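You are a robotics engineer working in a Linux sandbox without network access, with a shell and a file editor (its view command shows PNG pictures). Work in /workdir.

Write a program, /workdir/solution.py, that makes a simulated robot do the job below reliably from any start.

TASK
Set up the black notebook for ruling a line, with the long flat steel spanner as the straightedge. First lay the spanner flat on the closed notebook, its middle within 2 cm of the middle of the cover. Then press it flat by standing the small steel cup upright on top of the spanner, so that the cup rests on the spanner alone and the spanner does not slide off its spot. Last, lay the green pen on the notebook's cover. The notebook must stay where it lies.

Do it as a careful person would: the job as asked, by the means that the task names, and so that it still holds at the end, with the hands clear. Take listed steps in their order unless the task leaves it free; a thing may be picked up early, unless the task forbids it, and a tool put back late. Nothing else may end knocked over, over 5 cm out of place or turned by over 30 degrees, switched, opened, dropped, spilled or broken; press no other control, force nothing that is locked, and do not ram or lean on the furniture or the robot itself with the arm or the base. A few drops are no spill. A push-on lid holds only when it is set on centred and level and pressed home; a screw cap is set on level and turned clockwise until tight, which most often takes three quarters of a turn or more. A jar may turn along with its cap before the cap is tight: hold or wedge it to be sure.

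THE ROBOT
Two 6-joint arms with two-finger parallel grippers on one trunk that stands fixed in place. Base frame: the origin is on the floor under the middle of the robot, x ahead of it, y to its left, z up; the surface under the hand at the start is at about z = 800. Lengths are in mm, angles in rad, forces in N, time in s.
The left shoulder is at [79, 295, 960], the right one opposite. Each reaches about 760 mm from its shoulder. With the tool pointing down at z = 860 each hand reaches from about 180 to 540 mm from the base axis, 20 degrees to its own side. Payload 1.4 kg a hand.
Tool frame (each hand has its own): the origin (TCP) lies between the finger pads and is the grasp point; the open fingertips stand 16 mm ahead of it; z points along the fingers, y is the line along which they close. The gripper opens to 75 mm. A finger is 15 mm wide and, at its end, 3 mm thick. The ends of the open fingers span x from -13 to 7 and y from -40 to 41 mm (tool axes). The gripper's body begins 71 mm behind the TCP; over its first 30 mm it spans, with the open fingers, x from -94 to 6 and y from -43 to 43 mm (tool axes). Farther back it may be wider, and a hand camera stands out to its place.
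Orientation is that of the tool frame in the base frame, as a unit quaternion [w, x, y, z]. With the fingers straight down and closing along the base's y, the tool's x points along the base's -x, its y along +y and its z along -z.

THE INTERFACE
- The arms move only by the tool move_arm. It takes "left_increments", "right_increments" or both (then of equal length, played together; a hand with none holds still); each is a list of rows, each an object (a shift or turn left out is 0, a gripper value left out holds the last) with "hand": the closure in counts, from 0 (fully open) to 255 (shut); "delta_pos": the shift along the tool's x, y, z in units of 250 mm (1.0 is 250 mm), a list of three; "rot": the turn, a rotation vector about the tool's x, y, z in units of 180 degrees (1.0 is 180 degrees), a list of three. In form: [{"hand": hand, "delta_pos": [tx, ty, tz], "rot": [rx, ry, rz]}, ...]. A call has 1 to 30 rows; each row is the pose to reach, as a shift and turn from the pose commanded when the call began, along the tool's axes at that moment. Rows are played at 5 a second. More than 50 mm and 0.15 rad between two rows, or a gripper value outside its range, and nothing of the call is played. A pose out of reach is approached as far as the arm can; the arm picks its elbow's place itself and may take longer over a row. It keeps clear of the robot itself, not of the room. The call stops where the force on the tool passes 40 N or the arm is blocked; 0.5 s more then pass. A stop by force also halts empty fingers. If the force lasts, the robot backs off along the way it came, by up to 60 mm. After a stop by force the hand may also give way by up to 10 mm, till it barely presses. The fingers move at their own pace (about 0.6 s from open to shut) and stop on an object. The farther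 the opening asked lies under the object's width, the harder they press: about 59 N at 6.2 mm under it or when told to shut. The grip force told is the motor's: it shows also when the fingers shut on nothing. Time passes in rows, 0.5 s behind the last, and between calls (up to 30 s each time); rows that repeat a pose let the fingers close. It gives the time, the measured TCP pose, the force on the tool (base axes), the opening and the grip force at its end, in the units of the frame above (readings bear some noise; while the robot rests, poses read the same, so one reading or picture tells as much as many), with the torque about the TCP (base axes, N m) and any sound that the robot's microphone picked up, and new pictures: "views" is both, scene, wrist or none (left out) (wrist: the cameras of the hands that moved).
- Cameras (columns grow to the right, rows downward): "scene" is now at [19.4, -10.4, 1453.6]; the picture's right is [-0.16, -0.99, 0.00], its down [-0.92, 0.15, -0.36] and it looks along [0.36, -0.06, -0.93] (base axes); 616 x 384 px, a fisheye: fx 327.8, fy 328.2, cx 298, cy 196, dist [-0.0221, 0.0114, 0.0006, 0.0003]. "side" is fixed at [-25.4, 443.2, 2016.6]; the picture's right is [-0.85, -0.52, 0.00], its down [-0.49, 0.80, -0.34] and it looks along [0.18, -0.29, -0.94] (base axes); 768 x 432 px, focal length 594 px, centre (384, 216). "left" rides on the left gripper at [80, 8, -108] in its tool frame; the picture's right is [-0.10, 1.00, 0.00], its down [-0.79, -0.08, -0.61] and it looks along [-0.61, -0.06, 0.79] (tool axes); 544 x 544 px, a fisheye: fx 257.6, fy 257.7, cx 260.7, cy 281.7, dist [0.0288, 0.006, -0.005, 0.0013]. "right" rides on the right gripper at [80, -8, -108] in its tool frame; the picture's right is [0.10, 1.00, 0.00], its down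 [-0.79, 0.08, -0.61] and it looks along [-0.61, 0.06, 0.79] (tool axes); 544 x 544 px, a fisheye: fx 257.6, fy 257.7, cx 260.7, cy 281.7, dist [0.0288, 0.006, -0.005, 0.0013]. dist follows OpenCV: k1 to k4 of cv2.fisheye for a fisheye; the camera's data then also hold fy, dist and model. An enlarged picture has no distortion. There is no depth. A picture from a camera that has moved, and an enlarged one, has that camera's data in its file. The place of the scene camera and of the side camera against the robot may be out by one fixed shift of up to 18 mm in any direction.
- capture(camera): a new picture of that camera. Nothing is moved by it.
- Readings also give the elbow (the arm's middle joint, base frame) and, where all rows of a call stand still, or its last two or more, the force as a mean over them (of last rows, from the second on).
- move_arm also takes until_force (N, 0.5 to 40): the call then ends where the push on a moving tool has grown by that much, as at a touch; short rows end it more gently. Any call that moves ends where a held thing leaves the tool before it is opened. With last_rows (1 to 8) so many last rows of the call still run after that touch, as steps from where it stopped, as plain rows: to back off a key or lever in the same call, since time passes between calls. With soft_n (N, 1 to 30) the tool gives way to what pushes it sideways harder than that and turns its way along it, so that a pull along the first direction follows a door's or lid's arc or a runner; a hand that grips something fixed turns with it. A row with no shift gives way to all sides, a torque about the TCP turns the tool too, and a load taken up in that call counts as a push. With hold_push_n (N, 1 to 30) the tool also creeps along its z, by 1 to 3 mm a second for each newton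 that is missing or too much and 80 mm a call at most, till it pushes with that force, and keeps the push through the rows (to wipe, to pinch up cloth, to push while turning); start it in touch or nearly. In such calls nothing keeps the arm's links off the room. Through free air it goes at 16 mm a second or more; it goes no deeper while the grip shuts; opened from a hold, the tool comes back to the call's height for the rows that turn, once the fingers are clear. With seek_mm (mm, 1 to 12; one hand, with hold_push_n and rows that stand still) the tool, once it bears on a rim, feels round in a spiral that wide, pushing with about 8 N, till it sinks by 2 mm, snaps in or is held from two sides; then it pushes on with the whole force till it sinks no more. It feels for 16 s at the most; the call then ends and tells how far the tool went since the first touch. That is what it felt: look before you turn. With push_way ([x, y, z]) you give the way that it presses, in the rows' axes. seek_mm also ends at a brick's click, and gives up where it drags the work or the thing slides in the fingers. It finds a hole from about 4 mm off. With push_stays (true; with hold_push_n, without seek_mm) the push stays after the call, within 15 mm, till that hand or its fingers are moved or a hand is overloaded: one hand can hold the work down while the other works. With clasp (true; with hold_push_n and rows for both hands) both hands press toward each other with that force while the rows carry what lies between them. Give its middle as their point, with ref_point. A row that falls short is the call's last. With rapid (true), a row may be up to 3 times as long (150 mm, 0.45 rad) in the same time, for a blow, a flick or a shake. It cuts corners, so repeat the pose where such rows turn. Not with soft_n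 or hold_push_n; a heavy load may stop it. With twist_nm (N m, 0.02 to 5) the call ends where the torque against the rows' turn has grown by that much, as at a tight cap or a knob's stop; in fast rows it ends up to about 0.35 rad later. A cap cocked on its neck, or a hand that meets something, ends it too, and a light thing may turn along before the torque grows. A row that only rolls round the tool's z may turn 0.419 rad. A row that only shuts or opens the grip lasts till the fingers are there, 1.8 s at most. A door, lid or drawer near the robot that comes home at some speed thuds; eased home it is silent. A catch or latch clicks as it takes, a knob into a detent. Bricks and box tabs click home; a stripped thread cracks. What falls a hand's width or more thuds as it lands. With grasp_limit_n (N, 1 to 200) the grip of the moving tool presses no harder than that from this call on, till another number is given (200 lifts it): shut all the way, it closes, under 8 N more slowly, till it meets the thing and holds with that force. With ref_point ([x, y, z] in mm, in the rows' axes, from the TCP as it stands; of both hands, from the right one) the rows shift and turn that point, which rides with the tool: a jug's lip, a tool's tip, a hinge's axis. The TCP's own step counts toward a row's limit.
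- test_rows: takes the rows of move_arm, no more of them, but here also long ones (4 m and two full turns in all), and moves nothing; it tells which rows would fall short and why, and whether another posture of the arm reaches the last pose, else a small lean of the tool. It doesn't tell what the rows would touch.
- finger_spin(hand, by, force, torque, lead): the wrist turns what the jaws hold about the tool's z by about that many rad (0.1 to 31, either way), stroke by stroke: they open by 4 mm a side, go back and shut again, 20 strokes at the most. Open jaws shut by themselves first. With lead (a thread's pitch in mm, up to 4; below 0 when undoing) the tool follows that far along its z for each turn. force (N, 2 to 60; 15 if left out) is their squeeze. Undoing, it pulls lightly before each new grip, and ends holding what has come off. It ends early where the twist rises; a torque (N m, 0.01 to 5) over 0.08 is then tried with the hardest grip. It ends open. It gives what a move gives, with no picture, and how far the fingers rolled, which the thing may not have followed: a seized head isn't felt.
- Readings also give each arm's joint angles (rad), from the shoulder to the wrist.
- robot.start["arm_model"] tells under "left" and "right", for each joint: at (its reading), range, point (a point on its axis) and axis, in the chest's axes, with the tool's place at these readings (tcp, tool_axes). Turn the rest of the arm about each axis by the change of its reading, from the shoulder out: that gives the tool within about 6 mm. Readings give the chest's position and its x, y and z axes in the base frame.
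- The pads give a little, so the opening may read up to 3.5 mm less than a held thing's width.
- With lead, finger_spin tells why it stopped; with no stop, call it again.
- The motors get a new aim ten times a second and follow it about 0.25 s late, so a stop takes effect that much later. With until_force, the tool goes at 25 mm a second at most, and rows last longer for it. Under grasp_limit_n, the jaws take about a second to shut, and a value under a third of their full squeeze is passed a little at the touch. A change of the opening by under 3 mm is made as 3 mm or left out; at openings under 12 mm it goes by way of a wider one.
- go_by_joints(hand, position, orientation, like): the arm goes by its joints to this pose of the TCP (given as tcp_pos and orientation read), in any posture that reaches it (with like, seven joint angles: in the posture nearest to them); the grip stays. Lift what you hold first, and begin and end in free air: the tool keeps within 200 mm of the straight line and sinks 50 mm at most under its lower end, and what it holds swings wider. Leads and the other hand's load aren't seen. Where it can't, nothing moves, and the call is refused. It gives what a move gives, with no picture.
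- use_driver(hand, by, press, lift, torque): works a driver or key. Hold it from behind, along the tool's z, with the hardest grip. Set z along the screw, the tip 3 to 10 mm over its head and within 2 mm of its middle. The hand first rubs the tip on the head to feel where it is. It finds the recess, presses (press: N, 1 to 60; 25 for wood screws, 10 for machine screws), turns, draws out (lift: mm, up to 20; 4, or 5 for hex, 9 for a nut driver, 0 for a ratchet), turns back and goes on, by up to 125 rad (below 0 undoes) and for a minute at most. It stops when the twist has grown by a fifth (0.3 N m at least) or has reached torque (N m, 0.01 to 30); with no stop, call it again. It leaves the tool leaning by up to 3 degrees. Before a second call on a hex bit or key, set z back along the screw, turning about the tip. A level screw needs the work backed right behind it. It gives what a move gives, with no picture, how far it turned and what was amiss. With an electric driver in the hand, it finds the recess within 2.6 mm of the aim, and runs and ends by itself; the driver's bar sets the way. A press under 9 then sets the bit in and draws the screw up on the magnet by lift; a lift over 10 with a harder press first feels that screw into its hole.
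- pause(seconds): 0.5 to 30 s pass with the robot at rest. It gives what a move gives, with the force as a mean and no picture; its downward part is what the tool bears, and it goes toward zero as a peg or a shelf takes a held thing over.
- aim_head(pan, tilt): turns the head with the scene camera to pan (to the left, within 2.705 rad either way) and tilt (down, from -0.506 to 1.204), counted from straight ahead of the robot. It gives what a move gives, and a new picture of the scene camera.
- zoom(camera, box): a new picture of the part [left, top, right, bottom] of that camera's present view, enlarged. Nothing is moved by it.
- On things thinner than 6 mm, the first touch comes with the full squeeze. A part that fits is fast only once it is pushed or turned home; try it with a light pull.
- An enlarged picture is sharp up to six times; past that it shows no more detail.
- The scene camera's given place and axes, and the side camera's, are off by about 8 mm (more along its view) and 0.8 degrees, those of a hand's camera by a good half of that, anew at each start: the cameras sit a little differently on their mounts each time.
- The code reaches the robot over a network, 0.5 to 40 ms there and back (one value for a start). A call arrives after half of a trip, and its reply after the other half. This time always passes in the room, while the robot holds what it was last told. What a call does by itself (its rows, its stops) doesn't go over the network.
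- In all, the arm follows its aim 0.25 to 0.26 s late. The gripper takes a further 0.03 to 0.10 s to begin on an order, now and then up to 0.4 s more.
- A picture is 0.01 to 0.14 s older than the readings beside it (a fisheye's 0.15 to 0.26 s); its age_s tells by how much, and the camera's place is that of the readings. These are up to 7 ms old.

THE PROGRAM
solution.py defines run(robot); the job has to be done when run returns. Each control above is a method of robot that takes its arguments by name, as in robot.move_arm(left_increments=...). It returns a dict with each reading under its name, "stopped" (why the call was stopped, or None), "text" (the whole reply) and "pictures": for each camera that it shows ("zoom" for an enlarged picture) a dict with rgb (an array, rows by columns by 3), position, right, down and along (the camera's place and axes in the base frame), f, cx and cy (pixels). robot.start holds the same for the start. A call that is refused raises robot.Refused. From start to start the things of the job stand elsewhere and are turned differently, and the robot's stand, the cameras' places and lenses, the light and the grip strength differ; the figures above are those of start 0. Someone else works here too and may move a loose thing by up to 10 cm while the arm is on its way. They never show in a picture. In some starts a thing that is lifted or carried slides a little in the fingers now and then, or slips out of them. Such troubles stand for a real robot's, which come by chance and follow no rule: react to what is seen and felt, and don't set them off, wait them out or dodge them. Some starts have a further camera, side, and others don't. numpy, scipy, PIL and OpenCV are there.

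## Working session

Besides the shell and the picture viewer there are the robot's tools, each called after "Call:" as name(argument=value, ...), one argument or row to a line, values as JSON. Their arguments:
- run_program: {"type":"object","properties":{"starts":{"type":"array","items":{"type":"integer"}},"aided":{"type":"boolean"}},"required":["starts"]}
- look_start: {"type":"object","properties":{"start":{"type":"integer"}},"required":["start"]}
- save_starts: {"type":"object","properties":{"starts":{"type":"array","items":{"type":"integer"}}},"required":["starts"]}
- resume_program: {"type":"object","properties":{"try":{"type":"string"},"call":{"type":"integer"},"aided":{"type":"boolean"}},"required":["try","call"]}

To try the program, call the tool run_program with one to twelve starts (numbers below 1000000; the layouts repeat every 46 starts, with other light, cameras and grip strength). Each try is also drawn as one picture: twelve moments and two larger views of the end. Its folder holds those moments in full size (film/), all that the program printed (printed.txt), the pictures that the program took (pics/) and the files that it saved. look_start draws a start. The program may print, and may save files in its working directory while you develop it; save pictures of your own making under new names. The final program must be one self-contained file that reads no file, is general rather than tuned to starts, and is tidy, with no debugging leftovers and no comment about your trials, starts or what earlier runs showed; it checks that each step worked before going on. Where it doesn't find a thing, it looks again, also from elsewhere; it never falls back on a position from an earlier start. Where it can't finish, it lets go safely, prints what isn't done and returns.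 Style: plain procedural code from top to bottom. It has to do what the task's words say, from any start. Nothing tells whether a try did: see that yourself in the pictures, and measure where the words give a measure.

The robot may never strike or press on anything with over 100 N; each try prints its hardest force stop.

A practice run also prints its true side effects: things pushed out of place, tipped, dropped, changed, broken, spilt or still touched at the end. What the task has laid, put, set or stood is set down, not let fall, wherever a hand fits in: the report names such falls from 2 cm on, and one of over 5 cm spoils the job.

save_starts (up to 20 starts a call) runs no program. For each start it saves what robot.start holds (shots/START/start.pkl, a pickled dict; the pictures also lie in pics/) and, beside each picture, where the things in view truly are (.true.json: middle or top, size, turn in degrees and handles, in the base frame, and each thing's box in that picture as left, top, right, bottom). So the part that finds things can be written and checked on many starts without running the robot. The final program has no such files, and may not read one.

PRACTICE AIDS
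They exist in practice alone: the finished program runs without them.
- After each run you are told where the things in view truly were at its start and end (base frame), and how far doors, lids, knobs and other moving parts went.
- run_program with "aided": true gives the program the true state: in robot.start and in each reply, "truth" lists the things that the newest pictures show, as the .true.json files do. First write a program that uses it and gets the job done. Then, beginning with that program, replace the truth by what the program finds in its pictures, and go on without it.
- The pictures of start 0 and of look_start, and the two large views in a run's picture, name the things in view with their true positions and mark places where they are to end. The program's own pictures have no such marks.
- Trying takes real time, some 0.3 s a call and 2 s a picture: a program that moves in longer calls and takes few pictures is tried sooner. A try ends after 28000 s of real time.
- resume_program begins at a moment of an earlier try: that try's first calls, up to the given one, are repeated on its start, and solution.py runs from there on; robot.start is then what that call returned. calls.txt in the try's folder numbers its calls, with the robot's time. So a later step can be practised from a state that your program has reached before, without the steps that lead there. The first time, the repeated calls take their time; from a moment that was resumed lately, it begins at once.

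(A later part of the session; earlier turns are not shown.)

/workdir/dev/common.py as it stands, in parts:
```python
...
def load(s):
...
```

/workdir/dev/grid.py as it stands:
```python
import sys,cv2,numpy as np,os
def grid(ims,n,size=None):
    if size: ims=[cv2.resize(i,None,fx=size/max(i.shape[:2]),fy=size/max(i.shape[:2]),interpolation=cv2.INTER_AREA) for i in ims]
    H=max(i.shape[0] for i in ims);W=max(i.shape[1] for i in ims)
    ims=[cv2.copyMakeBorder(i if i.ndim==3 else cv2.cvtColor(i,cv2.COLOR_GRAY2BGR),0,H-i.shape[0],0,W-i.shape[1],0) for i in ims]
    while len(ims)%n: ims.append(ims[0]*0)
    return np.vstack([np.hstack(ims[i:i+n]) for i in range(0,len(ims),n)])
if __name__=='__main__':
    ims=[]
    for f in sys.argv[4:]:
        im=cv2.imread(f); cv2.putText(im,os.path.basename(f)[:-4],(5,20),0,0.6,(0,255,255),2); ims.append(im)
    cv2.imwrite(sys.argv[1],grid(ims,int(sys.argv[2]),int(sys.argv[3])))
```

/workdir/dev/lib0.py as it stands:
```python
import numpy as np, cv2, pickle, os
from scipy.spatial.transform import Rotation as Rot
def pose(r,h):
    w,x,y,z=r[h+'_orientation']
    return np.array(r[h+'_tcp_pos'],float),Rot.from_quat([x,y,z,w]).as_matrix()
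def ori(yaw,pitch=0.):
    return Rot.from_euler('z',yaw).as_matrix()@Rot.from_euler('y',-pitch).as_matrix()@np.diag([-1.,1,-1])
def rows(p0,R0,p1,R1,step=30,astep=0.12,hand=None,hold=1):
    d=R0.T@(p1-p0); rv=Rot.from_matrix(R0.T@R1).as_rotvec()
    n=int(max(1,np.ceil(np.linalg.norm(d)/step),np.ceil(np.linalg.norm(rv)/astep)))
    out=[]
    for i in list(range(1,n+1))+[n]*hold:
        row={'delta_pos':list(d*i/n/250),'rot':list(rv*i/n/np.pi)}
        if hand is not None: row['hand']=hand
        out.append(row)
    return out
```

View /workdir/dev/g.png

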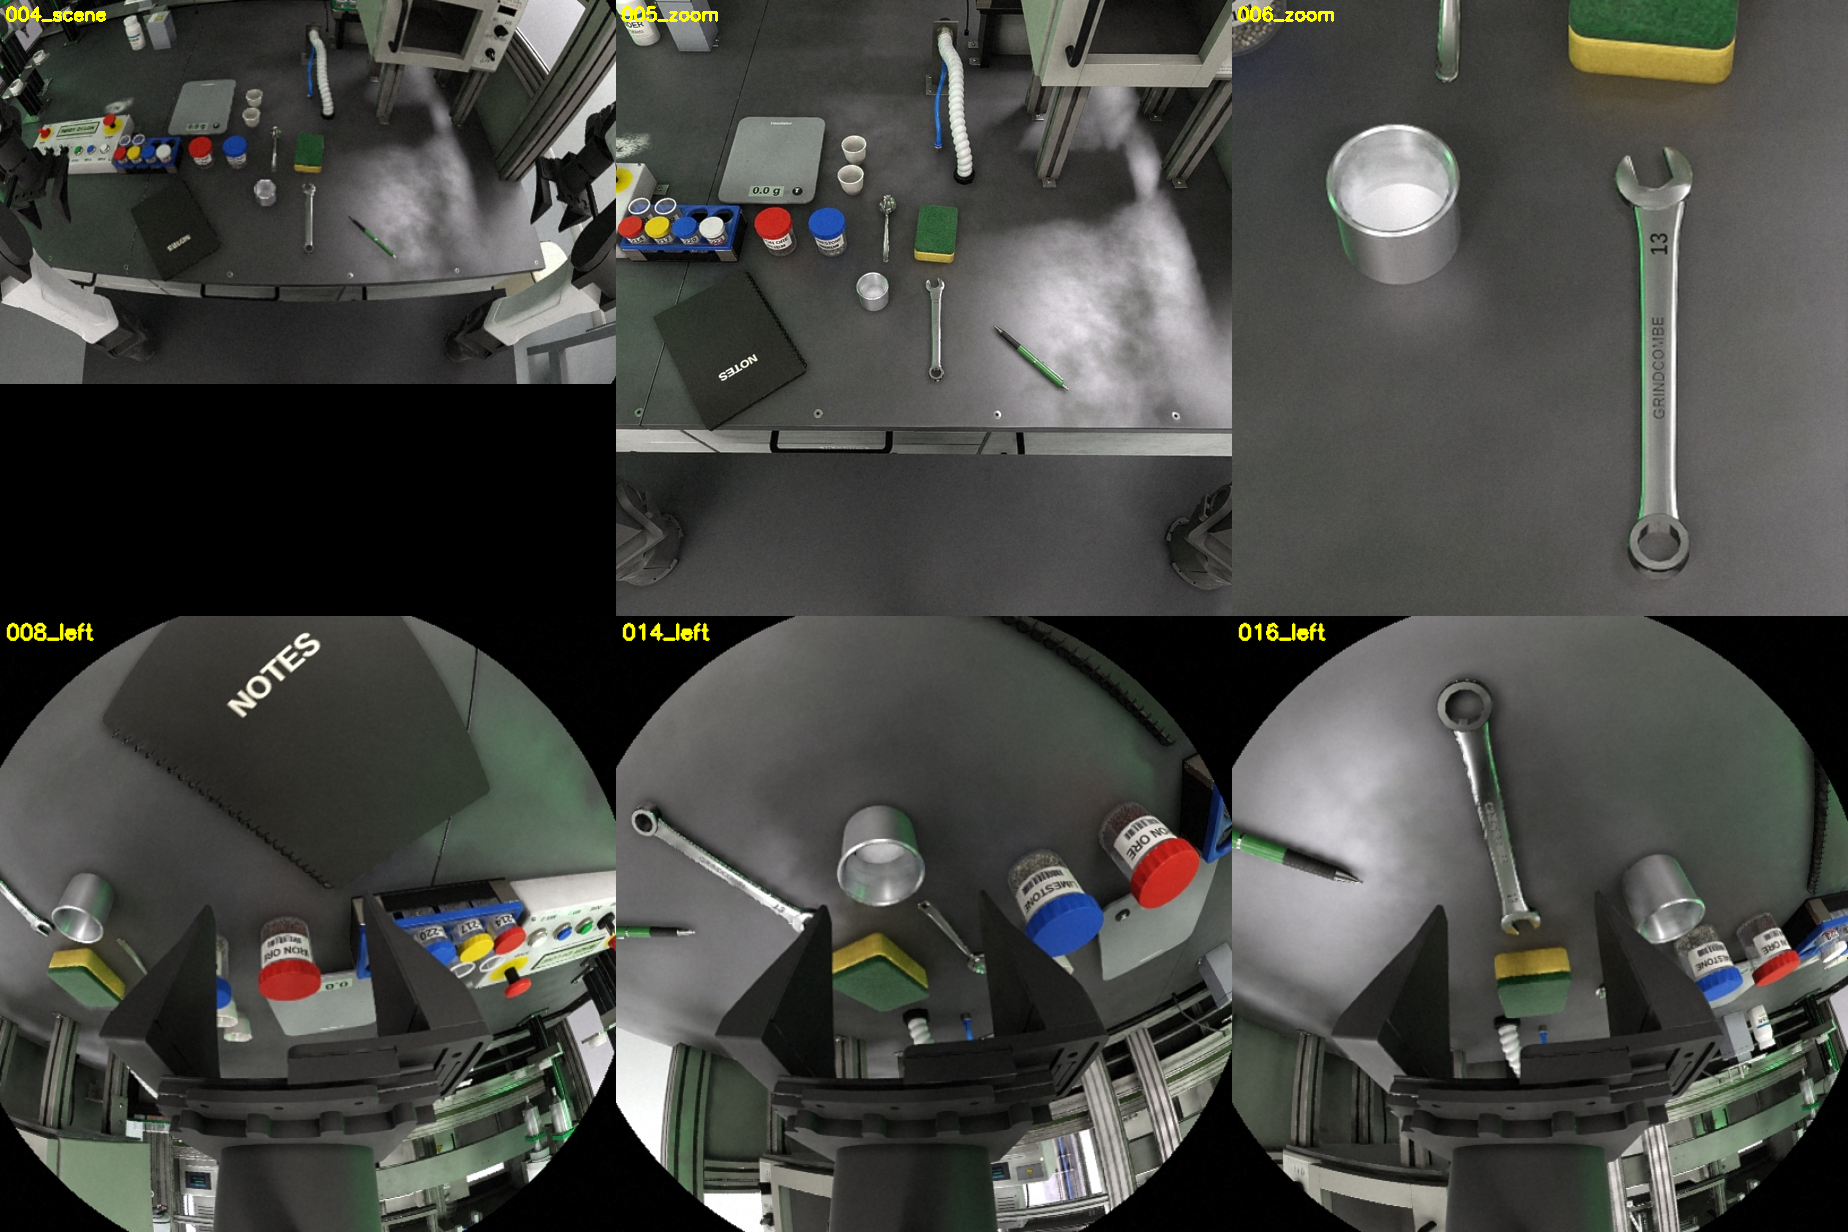

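View /workdir/dev/g2.png

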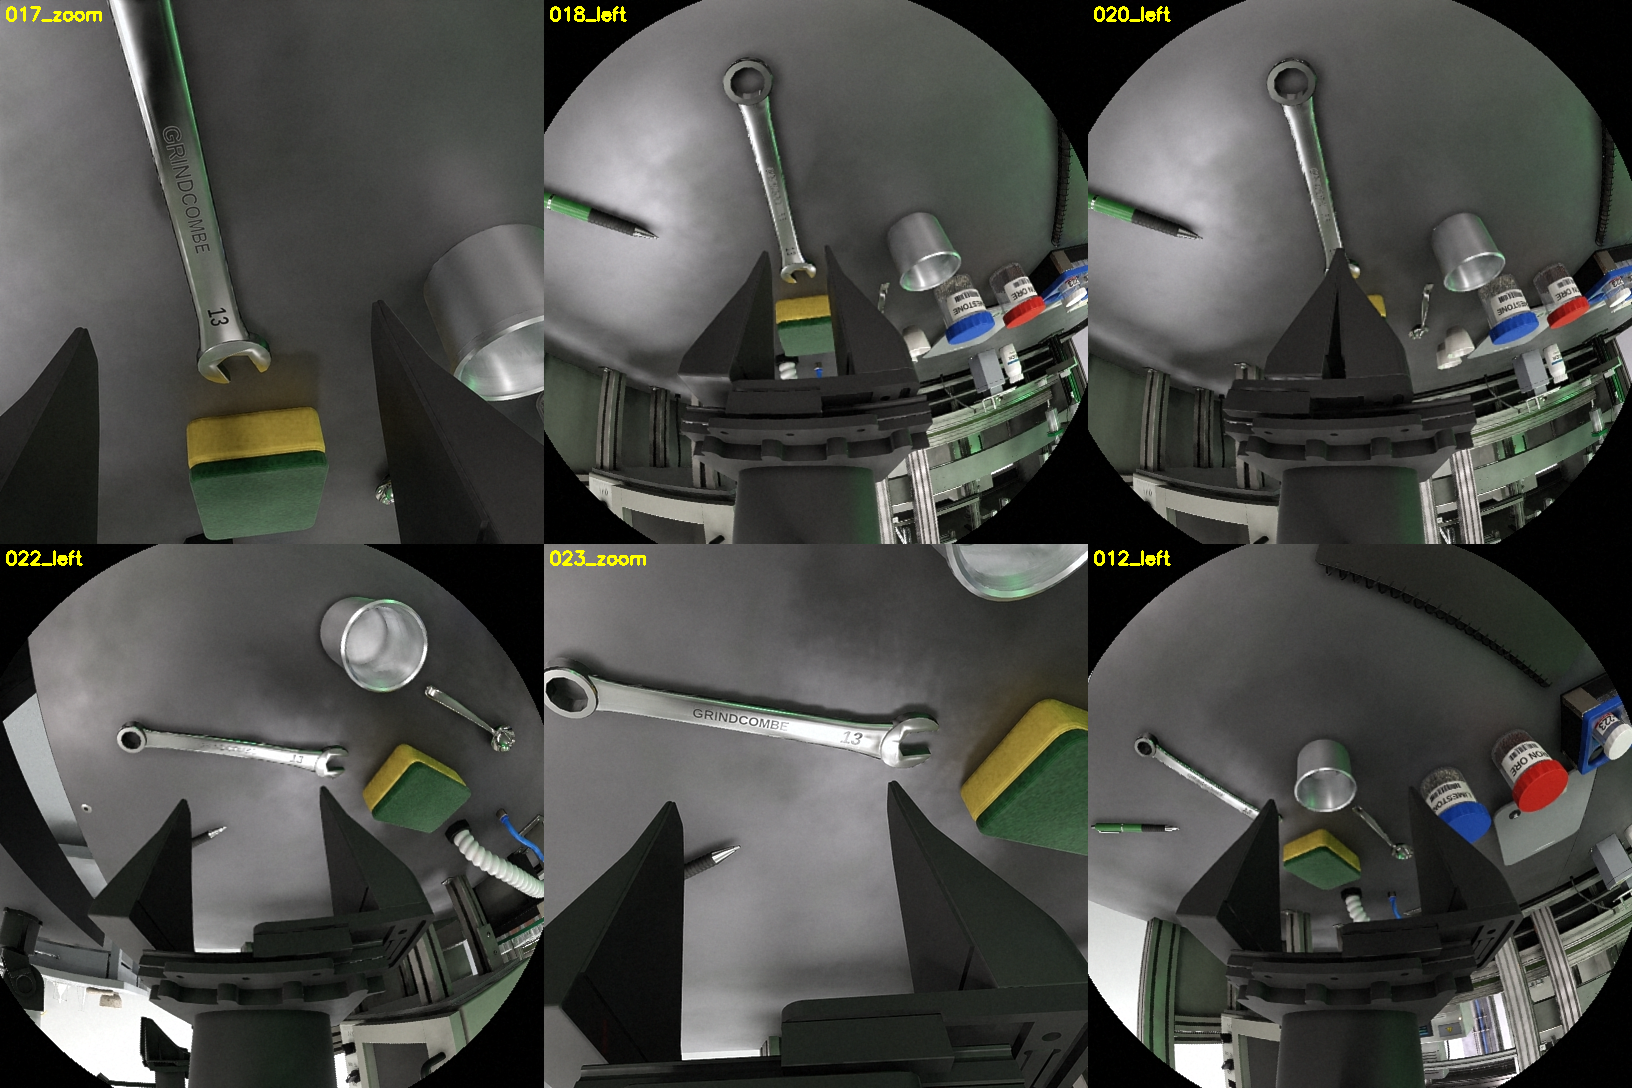

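```bash
cd /workdir; cat >> dev/lib0.py <<'E'
def project(pic,P):
    P=np.asarray(P,float)
    C=(P-pic['position'])@np.array([pic['right'],pic['down'],pic['along']]).T
    if pic.get('model')=='fisheye':
        r=np.hypot(C[...,0],C[...,1])+1e-9; t=np.arctan2(r,C[...,2]); k=pic['dist']; t2=t*t
        s=t*(1+t2*(k[0]+t2*(k[1]+t2*(k[2]+t2*k[3]))))/r
    else: s=1/np.maximum(C[...,2],1e-6)
    return np.stack([pic['cx']+pic['f']*C[...,0]*s,pic['cy']+pic.get('fy',pic['f'])*C[...,1]*s],-1)
def ortho(pic,c,z,half,res,yaw=0):
    u=np.arange(-half[0],half[0]+1e-6,res);v=np.arange(-half[1],half[1]+1e-6,res)
    U,V=np.meshgrid(u,v); V=-V
    cs,sn=np.cos(yaw),np.sin(yaw)
    P=np.stack([c[0]+cs*U-sn*V,c[1]+sn*U+cs*V,U*0+z],-1)
    m=project(pic,P).astype(np.float32)
    return cv2.remap(pic['rgb'],m[...,0],m[...,1],cv2.INTER_CUBIC)
E
cat > solution.py <<'E'
import sys,os
sys.path.insert(0,'/workdir/dev')
from lib0 import *
def run(robot):
    log=[]
    r=robot.start
    cmd={h:pose(r,h) for h in ('left','right')}
    def go(h,p,R,step=30,**k):
        p=np.array(p,float)
        rs=rows(*cmd[h],p,R,step=step,hand=k.pop('hand',None),hold=k.pop('hold',1))
        r=robot.move_arm(**{h+'_increments':rs},**k)
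        cmd[h]=(p,R)
        pm,Rm=pose(r,h)
        print(h,p,np.round(pm,1),np.round(np.degrees(Rot.from_matrix(Rm@R.T).as_rotvec()),1),r[h+'_wrist_force'],r['stopped'],r['time'],r[h+'_gripper_width'])
        log.append(r)
        return r
    go('left',[250,480,1000],ori(0.3))
    r=go('right',[250,-480,1000],ori(-0.3))
    r=robot.aim_head(pan=0,tilt=1.05);log.append(r)
    sc=r['pictures']['scene']
    T={t['name']:t for t in r['truth']}
    for n,hw in (('log book',65),('pen',45),('steel sample cup',25),('spanner',50)):
        u,v=project(sc,T[n]['centre'])
        r=robot.zoom(camera='scene',box=[int(u-hw),int(v-hw),int(u+hw),int(v+hw)]);log.append(r)
    # low view of the spanner from its side
    go('right',[362,-120,900],ori(1.3,0.3))
    go('right',[362,-60,845],ori(1.57,0.62),views='wrist')
    r=robot.zoom(camera='right',box=[130,130,410,410]);log.append(r)
    go('right',[362,-120,930],ori(1.3,0.3))
    go('right',[300,-120,930],ori(1.3,0.5))
    go('left',[330,60,920],ori(0,0),views='both')
    r=robot.capture(camera='right');log.append(r)
    u,v=project(r['pictures']['right'],[330,60,950])
    r=robot.zoom(camera='right',box=[int(u-80),int(v-80),int(u+80),int(v+80)]);log.append(r)
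    r=go('right',[250,-480,1000],ori(-0.3))
    go('left',[330,60,860],ori(0,0.3),hand=160)
    for z in list(range(840,789,-4))+list(range(796,841,4)):
        go('left',[330,60,z],ori(0,0.3),hold=2)
    for y in list(range(61,72))+list(range(70,54,-1)):
        go('left',[330,y,840],ori(0,0.3),hold=0)
    r=go('left',[330,60,790],ori(0,0.3),step=4,until_force=4)
    print(r['text'])
    r=robot.move_arm(left_increments=[{}]*3);print(r['text'])
    r=robot.move_arm(left_increments=[{'delta_pos':[0,0,-0.1]}]*3);print(r['text'])
    pickle.dump(log,open('log.pkl','wb'))
E
```

```text
(no output)
```

Call:
run_program(
  starts=[0],
  aided=true,
)

```text
start 0: the program ran to its end; ended at 77 s after 72 calls; force stops 0; side effects: none; picture: runs/005_start0/film.png
truly, at the start (base frame, mm): spanner middle [362.0, -17.0, 804.0], turned 0.0 degrees; log book middle [331.0, 289.0, 806.0], turned 126.0 degrees; steel sample cup middle [412.0, 79.0, 820.0], turned -29.0 degrees; pen middle [315.0, -155.0, 805.0], turned 44.0 degrees; jar lid middle [515.0, 240.0, 859.0], turned -90.0 degrees; jar lid middle [515.0, 155.0, 859.0], turned -90.0 degrees; vial cap middle [501.0, 332.0, 865.0], turned -90.0 degrees; iron ore jar middle [515.0, 240.0, 831.0], turned -90.0 degrees; rejected sample vial middle [501.0, 332.0, 835.0], turned -90.0 degrees; limestone jar middle [515.0, 155.0, 831.0], turned -90.0 degrees; vial cap middle [501.0, 374.0, 865.0], turned -90.0 degrees; dosed sample vial middle [501.0, 374.0, 835.0], turned -90.0 degrees; vial cap middle [501.0, 416.0, 865.0], turned -90.0 degrees; sample vial middle [501.0, 416.0, 835.0], turned -90.0 degrees; small vial rack middle [522.0, 395.0, 821.0], turned -90.0 degrees; vial cap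 middle [501.0, 458.0, 865.0], turned -90.0 degrees
truly, at the end (base frame, mm): spanner middle [362.0, -17.0, 804.0], turned 0.0 degrees; log book middle [331.0, 289.0, 806.0], turned 126.0 degrees; steel sample cup middle [412.0, 79.0, 820.0], turned -29.0 degrees; pen middle [315.0, -155.0, 805.0], turned 44.0 degrees; cup drawer middle [387.0, 144.0, 662.0], slid to 0.0 (shut 0.0, open 400.0); limestone jar middle [515.0, 155.0, 831.0], turned -90.0 degrees; jar lid middle [515.0, 155.0, 859.0], turned -90.0 degrees; sponge middle [530.0, -20.0, 816.0]; sample spoon middle [550.0, 65.0, 807.0], turned 0.0 degrees; iron ore jar middle [515.0, 240.0, 831.0], turned -90.0 degrees; jar lid middle [515.0, 240.0, 859.0], turned -90.0 degrees; rejected sample vial middle [501.0, 332.0, 835.0], turned -90.0 degrees; vial cap middle [501.0, 332.0, 865.0], turned -90.0 degrees; porcelain crucible middle [640.0, 130.0, 820.0], turned -90.0 degrees; bench scale tare button middle [619.0, 225.0, 819.0], slid to -0.0 (shut 0.0, open 2.0); dosed sample vial middle [501.0, 374.0, 835.0], turned -90.0 degrees
truly, parts that move: rear mixer button slides from 0 (shut) to 4 (open) mm: -0 at the start, -0 to -0 on the way, -0 at the end; front mixer button slides from 0 (shut) to 4 (open) mm: -0 at the start, -0 to -0 on the way, -0 at the end; cup drawer slides from 0 (shut) to 400 (open) mm: 0 at the start, 0 to 0 on the way, 0 at the end; bench scale tare button slides from 0 (shut) to 2 (open) mm: -0 at the start, -0 to -0 on the way, -0 at the end
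, 213.1, 1201.1]
right_tcp_pos: [252.0, -478.5, 999.3]
right_orientation: [0.003, 0.144, 0.99, 0.001]
right_wrist_force: [-0.6, -0.3, -0.4]
right_wrist_torque: [-0.03, -0.01, -0.01]
right_gripper_width: 75.0
right_finger_force: 0.1
right_joint angles: [-0.688, 0.113, 0.0, 1.628, 1.396, 1.566, -0.398]
right_elbow: [99.0, -332.0, 1222.1]
left joints allow a turn about the tool's z of: [2.967, -1.222]
chest position: [0.1, 0.0, 959.9]
chest axes: [[1.0, 0.0, 0.0], [0.0, 1.0, 0.0], [0.0, 0.0, 1.0]]
head pan, tilt: [0.002, 1.051]
stopped in row 8 (left hand): the force on the tool changed by as much as was asked; the commanded pose now lies on the row's line, as far along as the tool got
time: 76.1
left_tcp_pos: [330.6, 55.2, 820.9]
left_orientation: [0.152, 0.001, 0.988, -0.004]
left_wrist_force: [0.5, -1.3, -0.3]
left_mean force: [0.72, -0.5, -0.47]
left_wrist_torque: [-0.08, 0.02, 0.02]
left_gripper_width: 27.8
left_finger_force: 0.0
left_joint angles: [0.747, 0.424, 0.0, 1.957, 0.529, 1.77, 0.723]
left_elbow: [153.9, 213.1, 1201.1]
right_tcp_pos: [252.0, -478.5, 999.2]
right_orientation: [0.003, 0.144, 0.99, 0.001]
right_wrist_force: [-0.8, 0.6, 0.4]
right_mean force: [-0.34, 0.17, -0.21]
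right_wrist_torque: [-0.01, -0.01, 0.0]
right_gripper_width: 75.0
right_finger_force: 0.1
right_joint angles: [-0.688, 0.113, 0.0, 1.628, 1.396, 1.566, -0.398]
right_elbow: [99.0, -332.0, 1222.1]
left joints allow a turn about the tool's z of: [2.967, -1.222]
chest position: [0.1, 0.0, 959.9]
chest axes: [[1.0, 0.0, 0.0], [0.0, 1.0, 0.0], [0.0, 0.0, 1.0]]
head pan, tilt: [0.002, 1.051]
time: 77.2
left_tcp_pos: [319.9, 59.5, 837.9]
left_orientation: [0.144, 0.002, 0.99, 0.003]
left_wrist_force: [0.8, -0.2, -2.3]
left_mean force: [1.34, -0.19, -2.31]
left_wrist_torque: [-0.07, 0.05, -0.06]
left_gripper_width: 27.8
left_finger_force: 0.0
left_joint angles: [0.759, 0.372, 0.0, 1.951, 0.609, 1.772, 0.733]
left_elbow: [143.8, 220.0, 1206.1]
right_tcp_pos: [252.0, -478.5, 999.2]
right_orientation: [0.003, 0.144, 0.99, 0.001]
right_wrist_force: [-1.2, 1.0, -0.4]
right_mean force: [-0.02, 0.2, -0.22]
right_wrist_torque: [0.0, -0.01, 0.02]
right_gripper_width: 75.0
right_finger_force: 0.1
right_joint angles: [-0.688, 0.113, 0.0, 1.628, 1.396, 1.566, -0.398]
right_elbow: [99.0, -332.0, 1222.1]
left joints allow a turn about the tool's z of: [2.967, -1.222]
chest position: [0.1, 0.0, 959.9]
chest axes: [[1.0, 0.0, 0.0], [0.0, 1.0, 0.0], [0.0, 0.0, 1.0]]
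head pan, tilt: [0.002, 1.051]
```

```bash
cd /workdir; head -64 runs/005_start0/printed.txt | cut -c1-140; P=runs/005_start0/pics; ls $P | grep png;  python3 dev/grid.py dev/g.png 3 616 $(ls $P/*.png | grep -v 000_ | sed -n 2,20p)
```

```text
left [ 250.  480. 1000.] [247.9 480.6 999.3] [0.2 0.  0.1] [0.2, -0.5, -0.5] None 2.8 75.0
right [ 250. -480. 1000.] [ 248.9 -477.6  999.5] [-0.1  0.   0.1] [-4.1, 6.1, -3.7] None 6.1 75.0
right [ 362. -120.  900.] [ 360.2 -123.9  900.2] [-0.3  0.4 -0.4] [-4.3, -2.9, -0.9] None 11.0 75.0
right [362. -60. 845.] [366.3 -59.6 850.3] [ 0.1 -0.4 -0.7] [-0.2, -0.9, 1.8] None 12.5 75.0
right [ 362. -120.  930.] [ 359.8 -119.4  923.5] [-0.4  0.7  0.6] [-0.7, -0.4, -2.4] None 14.1 75.0
right [ 300. -120.  930.] [ 303.5 -120.9  930.1] [-0.4  0.1  0. ] [3.7, -0.5, 0.6] None 15.4 75.0
left [330.  60. 920.] [330.8  61.8 921. ] [-0.5 -0.2 -0.2] [-6.9, 6.1, -2.8] None 19.2 75.0
right [ 250. -480. 1000.] [ 251.4 -476.9  998.7] [ 0.2 -0.1  0.8] [-2.5, 3.1, -1.7] None 22.8 75.0
left [330.  60. 860.] [331.1  61.3 858. ] [ 0.4  0.6 -0.1] [3.7, -2.4, 0.1] None 24.1 27.8
left [330.  60. 840.] [333.4  59.2 847.1] [-0.7 -0.4  0. ] [-0.7, 1.1, 2.7] None 25.3 27.8
left [330.  60. 836.] [332.4  60.1 841.4] [-0.3 -0.1 -0.1] [0.2, 0.7, 1.5] None 26.4 27.8
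left [330.  60. 832.] [332.2  59.7 837.8] [-0.5 -0.2 -0.1] [0.1, 0.6, 1.5] None 27.6 27.8
left [330.  60. 828.] [331.9  59.8 833.2] [-0.5 -0.2 -0.1] [0.7, 0.1, 1.8] None 28.7 27.8
left [330.  60. 824.] [331.8  59.3 828.7] [-0.5 -0.2 -0.1] [1.0, 0.4, 2.3] None 29.9 27.8
left [330.  60. 820.] [331.6  59.2 824.5] [-0.3 -0.1 -0.1] [0.5, -0.3, 1.1] None 31.0 27.8
left [330.  60. 816.] [331.2  59.9 820.9] [-0.5 -0.2 -0.1] [0.1, 1.2, 1.1] None 32.1 27.8
left [330.  60. 812.] [331.1  59.4 820. ] [-0.5 -0.2 -0.1] [0.8, 0.6, 4.7] None 33.3 27.6
left [330.  60. 808.] [331.1  59.4 819.7] [-0.4 -0.2 -0.2] [-0.7, 0.7, 6.5] None 34.4 27.4
left [330.  60. 804.] [331.3  59.4 819.5] [-0.4 -0.2 -0.2] [-0.4, 0.8, 9.7] None 35.6 27.4
left [330.  60. 800.] [331.5  59.6 819.2] [-0.4 -0.2 -0.2] [-2.3, 1.1, 11.9] None 36.7 27.4
left [330.  60. 796.] [331.4  59.6 818.9] [-0.4 -0.3 -0.2] [-1.9, 1.9, 14.3] None 37.9 27.4
left [330.  60. 792.] [331.4  59.5 818.6] [-0.4 -0.3 -0.3] [-3.5, 1.5, 16.2] None 39.0 27.4
left [330.  60. 796.] [331.4  59.4 818.9] [-0.4 -0.3 -0.3] [-1.7, 1.4, 15.1] None 40.1 27.4
left [330.  60. 800.] [331.6  59.7 819.2] [-0.4 -0.3 -0.3] [-1.1, 1.5, 13.0] None 41.3 27.4
left [330.  60. 804.] [331.4  59.7 819.4] [-0.4 -0.3 -0.3] [-1.0, 2.0, 10.5] None 42.4 27.4
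left [330.  60. 808.] [331.4  59.8 819.7] [-0.4 -0.3 -0.3] [-1.1, 2.4, 6.9] None 43.6 27.4
left [330.  60. 812.] [331.4  59.6 819.9] [-0.4 -0.3 -0.3] [-0.8, 1.9, 4.2] None 44.7 27.6
left [330.  60. 816.] [331.5  59.7 820.2] [-0.4 -0.3 -0.3] [-1.7, 1.3, 2.3] None 45.9 27.6
left [330.  60. 820.] [331.6  59.8 820.4] [-0.4 -0.3 -0.3] [-1.6, 1.3, 0.3] None 47.0 27.8
left [330.  60. 824.] [328.8  62.  820.9] [ 0.2  0.4 -0.1] [-1.5, 1.4, -0.7] None 48.1 27.8
left [330.  60. 828.] [327.7  62.2 822.6] [ 0.5  0.8 -0. ] [0.1, 0.4, -1.8] None 49.3 27.8
left [330.  60. 832.] [327.7  62.8 825.2] [ 0.6  0.9 -0.1] [1.0, -0.1, -3.4] None 50.4 27.8
left [330.  60. 836.] [327.8  62.3 829.1] [ 0.6  0.8 -0. ] [0.2, -0.3, -2.3] None 51.6 27.8
left [330.  60. 840.] [327.8  62.3 833.9] [ 0.5  0.8 -0. ] [-0.5, 0.1, -3.0] None 52.7 27.8
left [330.  61. 840.] [327.7  62.4 834.1] [ 0.5  0.8 -0. ] [1.0, -1.3, -2.0] None 53.5 27.8
left [330.  62. 840.] [328.9  63.1 834.9] [0.4 0.6 0.2] [1.1, -0.2, 0.0] None 54.2 27.8
left [330.  63. 840.] [329.1  63.3 835. ] [0.4 0.6 0.2] [3.4, -3.5, -2.0] None 54.9 27.8
left [330.  64. 840.] [329.1  63.4 835.6] [0.4 0.6 0.2] [0.6, -1.5, -1.4] None 55.7 27.8
left [330.  65. 840.] [329.8  63.3 837.2] [0.2 0.4 0. ] [1.1, -2.6, -0.1] None 56.4 27.8
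left [330.  66. 840.] [329.5  63.8 837.4] [0.2 0.4 0. ] [1.2, -1.6, -1.3] None 57.2 27.8
left [330.  67. 840.] [329.2  64.7 837.6] [0.2 0.4 0. ] [2.3, -3.0, -0.8] None 57.9 27.8
left [330.  68. 840.] [329.7  66.6 837.5] [0.2 0.4 0. ] [2.6, -3.4, -1.0] None 58.6 27.8
left [330.  69. 840.] [329.6  68.  836.6] [0.3 0.5 0.1] [3.2, -2.8, -0.4] None 59.4 27.8
left [330.  70. 840.] [329.6  69.8 837. ] [0.4 0.5 0.2] [1.9, -3.3, -1.2] None 60.1 27.8
left [330.  71. 840.] [329.7  70.1 837.2] [0.4 0.5 0.2] [2.7, -3.2, -0.3] None 60.9 27.8
left [330.  70. 840.] [329.6  70.1 837.1] [0.4 0.5 0.2] [1.5, -1.6, -0.8] None 61.6 27.8
left [330.  69. 840.] [329.3  69.7 837.1] [0.5 0.5 0.1] [2.4, -1.7, -1.0] None 62.4 27.8
left [330.  68. 840.] [329.   68.6 837. ] [ 0.5  0.5 -0. ] [0.9, -1.7, -0.4] None 63.1 27.8
left [330.  67. 840.] [329.   68.5 837. ] [ 0.5  0.5 -0. ] [0.3, 1.2, -1.8] None 63.8 27.8
left [330.  66. 840.] [328.8  68.3 837.1] [ 0.5  0.5 -0. ] [0.8, -0.6, -1.2] None 64.6 27.8
left [330.  65. 840.] [328.9  68.  837.4] [ 0.4  0.4 -0.1] [-0.5, 1.2, -0.6] None 65.3 27.8
left [330.  64. 840.] [328.5  66.7 837.6] [0.2 0.4 0. ] [-0.8, 1.9, -1.0] None 66.1 27.8
left [330.  63. 840.] [329.2  66.1 838.1] [ 0.2  0.3 -0.1] [-1.4, 2.4, -0.2] None 66.8 27.8
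left [330.  62. 840.] [330.   64.  839.6] [0.  0.1 0. ] [-0.4, 2.6, 0.5] None 67.5 27.8
left [330.  61. 840.] [330.6  62.7 840.3] [-0.1 -0.1 -0. ] [-2.5, 3.0, -0.6] None 68.3 27.8
left [330.  60. 840.] [330.2  61.8 840.5] [-0.1 -0.1 -0. ] [-1.9, 3.1, 0.6] None 69.0 27.8
left [330.  59. 840.] [329.8  61.2 840.6] [-0.2  0.1 -0. ] [-3.0, 2.2, -0.6] None 69.8 27.8
left [330.  58. 840.] [330.3  59.7 840.7] [-0.2  0.1 -0. ] [-4.4, 5.4, -0.3] None 70.5 27.8
left [330.  57. 840.] [329.8  58.2 840.9] [-0.2 -0.1 -0. ] [-1.2, 2.1, -0.6] None 71.2 27.8
left [330.  56. 840.] [329.4  56.8 841. ] [-0.3 -0.1 -0.2] [-2.3, 3.3, 0.5] None 72.0 27.8
left [330.  55. 840.] [329.1  56.5 841.1] [-0.3 -0.1 -0.2] [-2.2, 3.3, -0.4] None 72.7 27.8
left [330.  60. 790.] [330.8  55.1 820.8] [-0.6 -0.2 -0.1] [1.4, -2.1, 0.9] stopped in row 8 (left hand): the force on the tool changed by a
time: 74.9
left_tcp_pos: [330.8, 55.1, 820.8]
000_left.png
000_right.png
000_scene.png
000_side.png
004_scene.png
005_zoom.png
006_zoom.png
007_zoom.png
008_zoom.png
010_right.png
012_zoom.png
015_left.png
015_scene.png
016_right.png
017_zoom.png
```

View /workdir/dev/g.png

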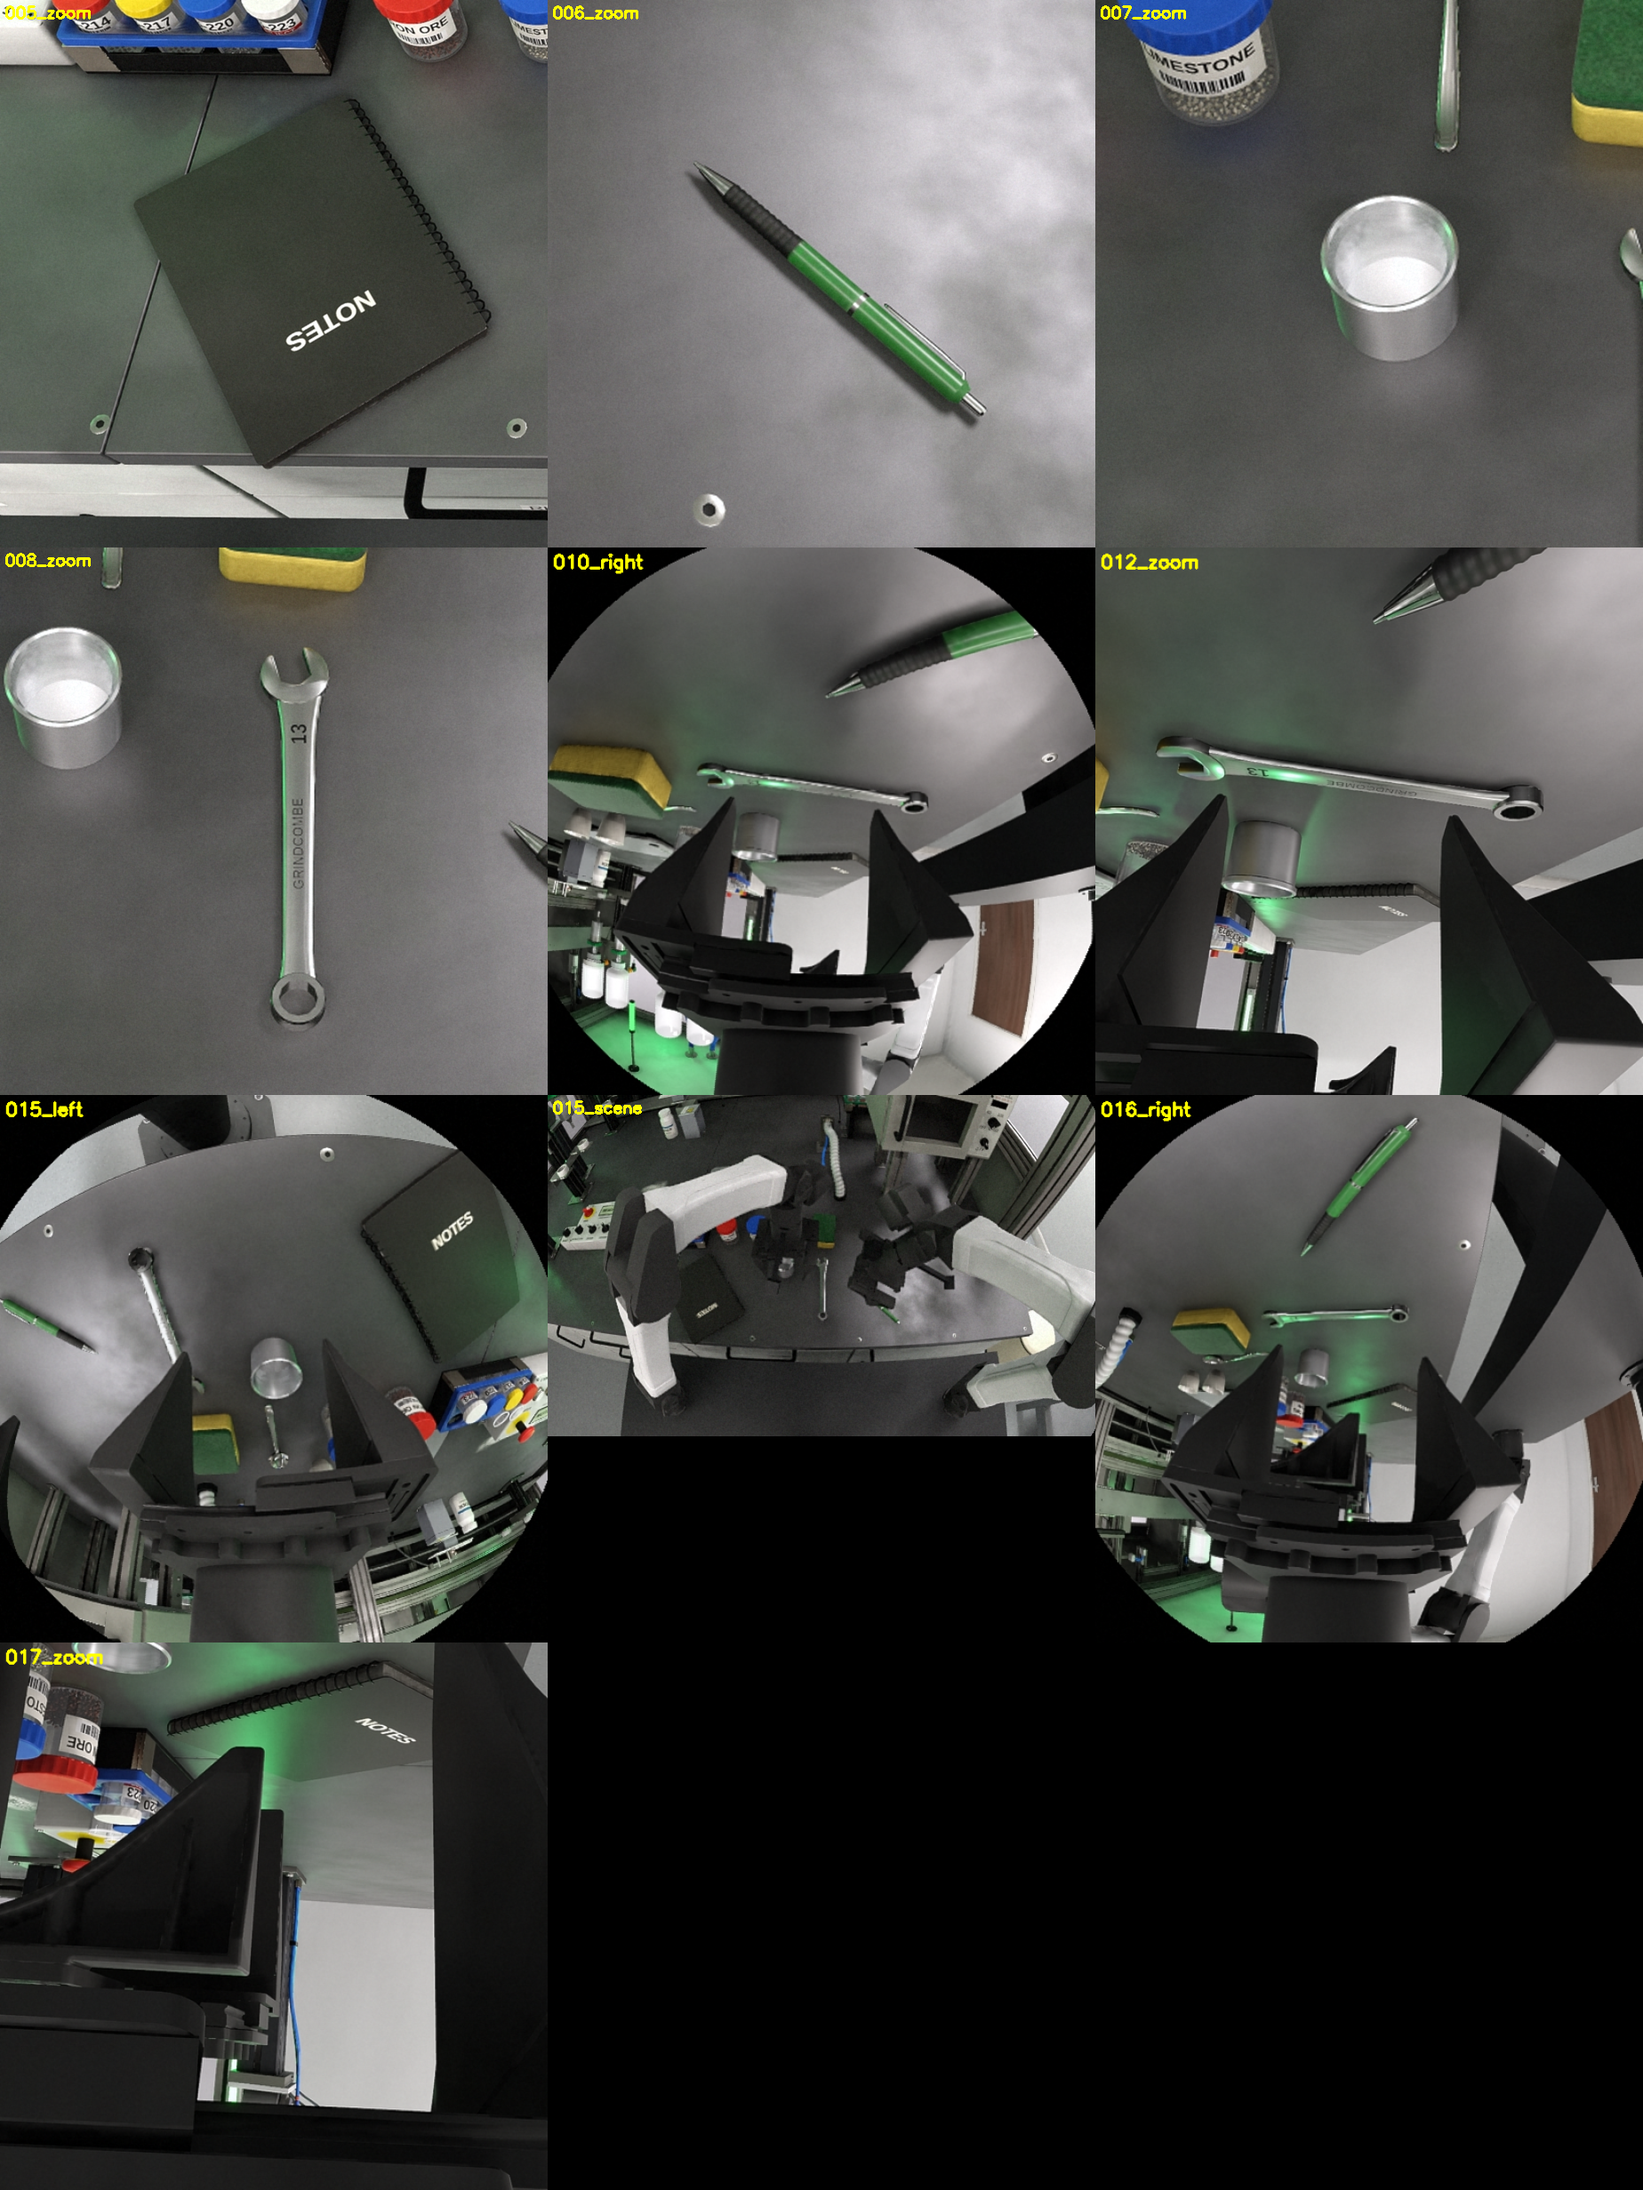

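```bash
cd /workdir/dev; cat > shapes.py <<'E'
from lib0 import *
log=pickle.load(open('../runs/005_start0/log.pkl','rb'))
Z=[r['pictures']['zoom'] for r in log if 'zoom' in r['pictures']]
def gridded(im,half,res,stepmm=10):
    im=im[:,:,::-1].copy()
    for u in np.arange(-(half[0]//stepmm)*stepmm,half[0],stepmm):
        x=int(round((u+half[0])/res)); cv2.line(im,(x,0),(x,12),(0,255,255),1); cv2.putText(im,str(int(u)),(x-10,25),0,0.35,(0,255,255))
        for v in np.arange(-(half[1]//stepmm)*stepmm,half[1],stepmm):
            y=int(round((half[1]-v)/res)); cv2.circle(im,(x,y),1,(0,0,255),-1)
            if u==0: cv2.putText(im,str(int(v)),(3,y+3),0,0.35,(0,255,255))
    return im
a=gridded(ortho(Z[3],[362,-17],805,(110,35),0.15),(110,35),0.15)
b=gridded(ortho(Z[1],[315,-155],805,(110,25),0.15,np.radians(44)),(110,25),0.15)
cv2.imwrite('g.png',np.vstack([a,b]))
c=gridded(np.clip(ortho(Z[0],[331,289],812,(110,130),0.3,np.radians(126))*1.8,0,255).astype(np.uint8),(110,130),0.3)
d=gridded(ortho(Z[2],[412,79],840,(55,65),0.15),(55,65),0.15)
cv2.imwrite('g2.png',np.hstack([c,d]))
E
python3 shapes.py
```

```text
(no output)
```

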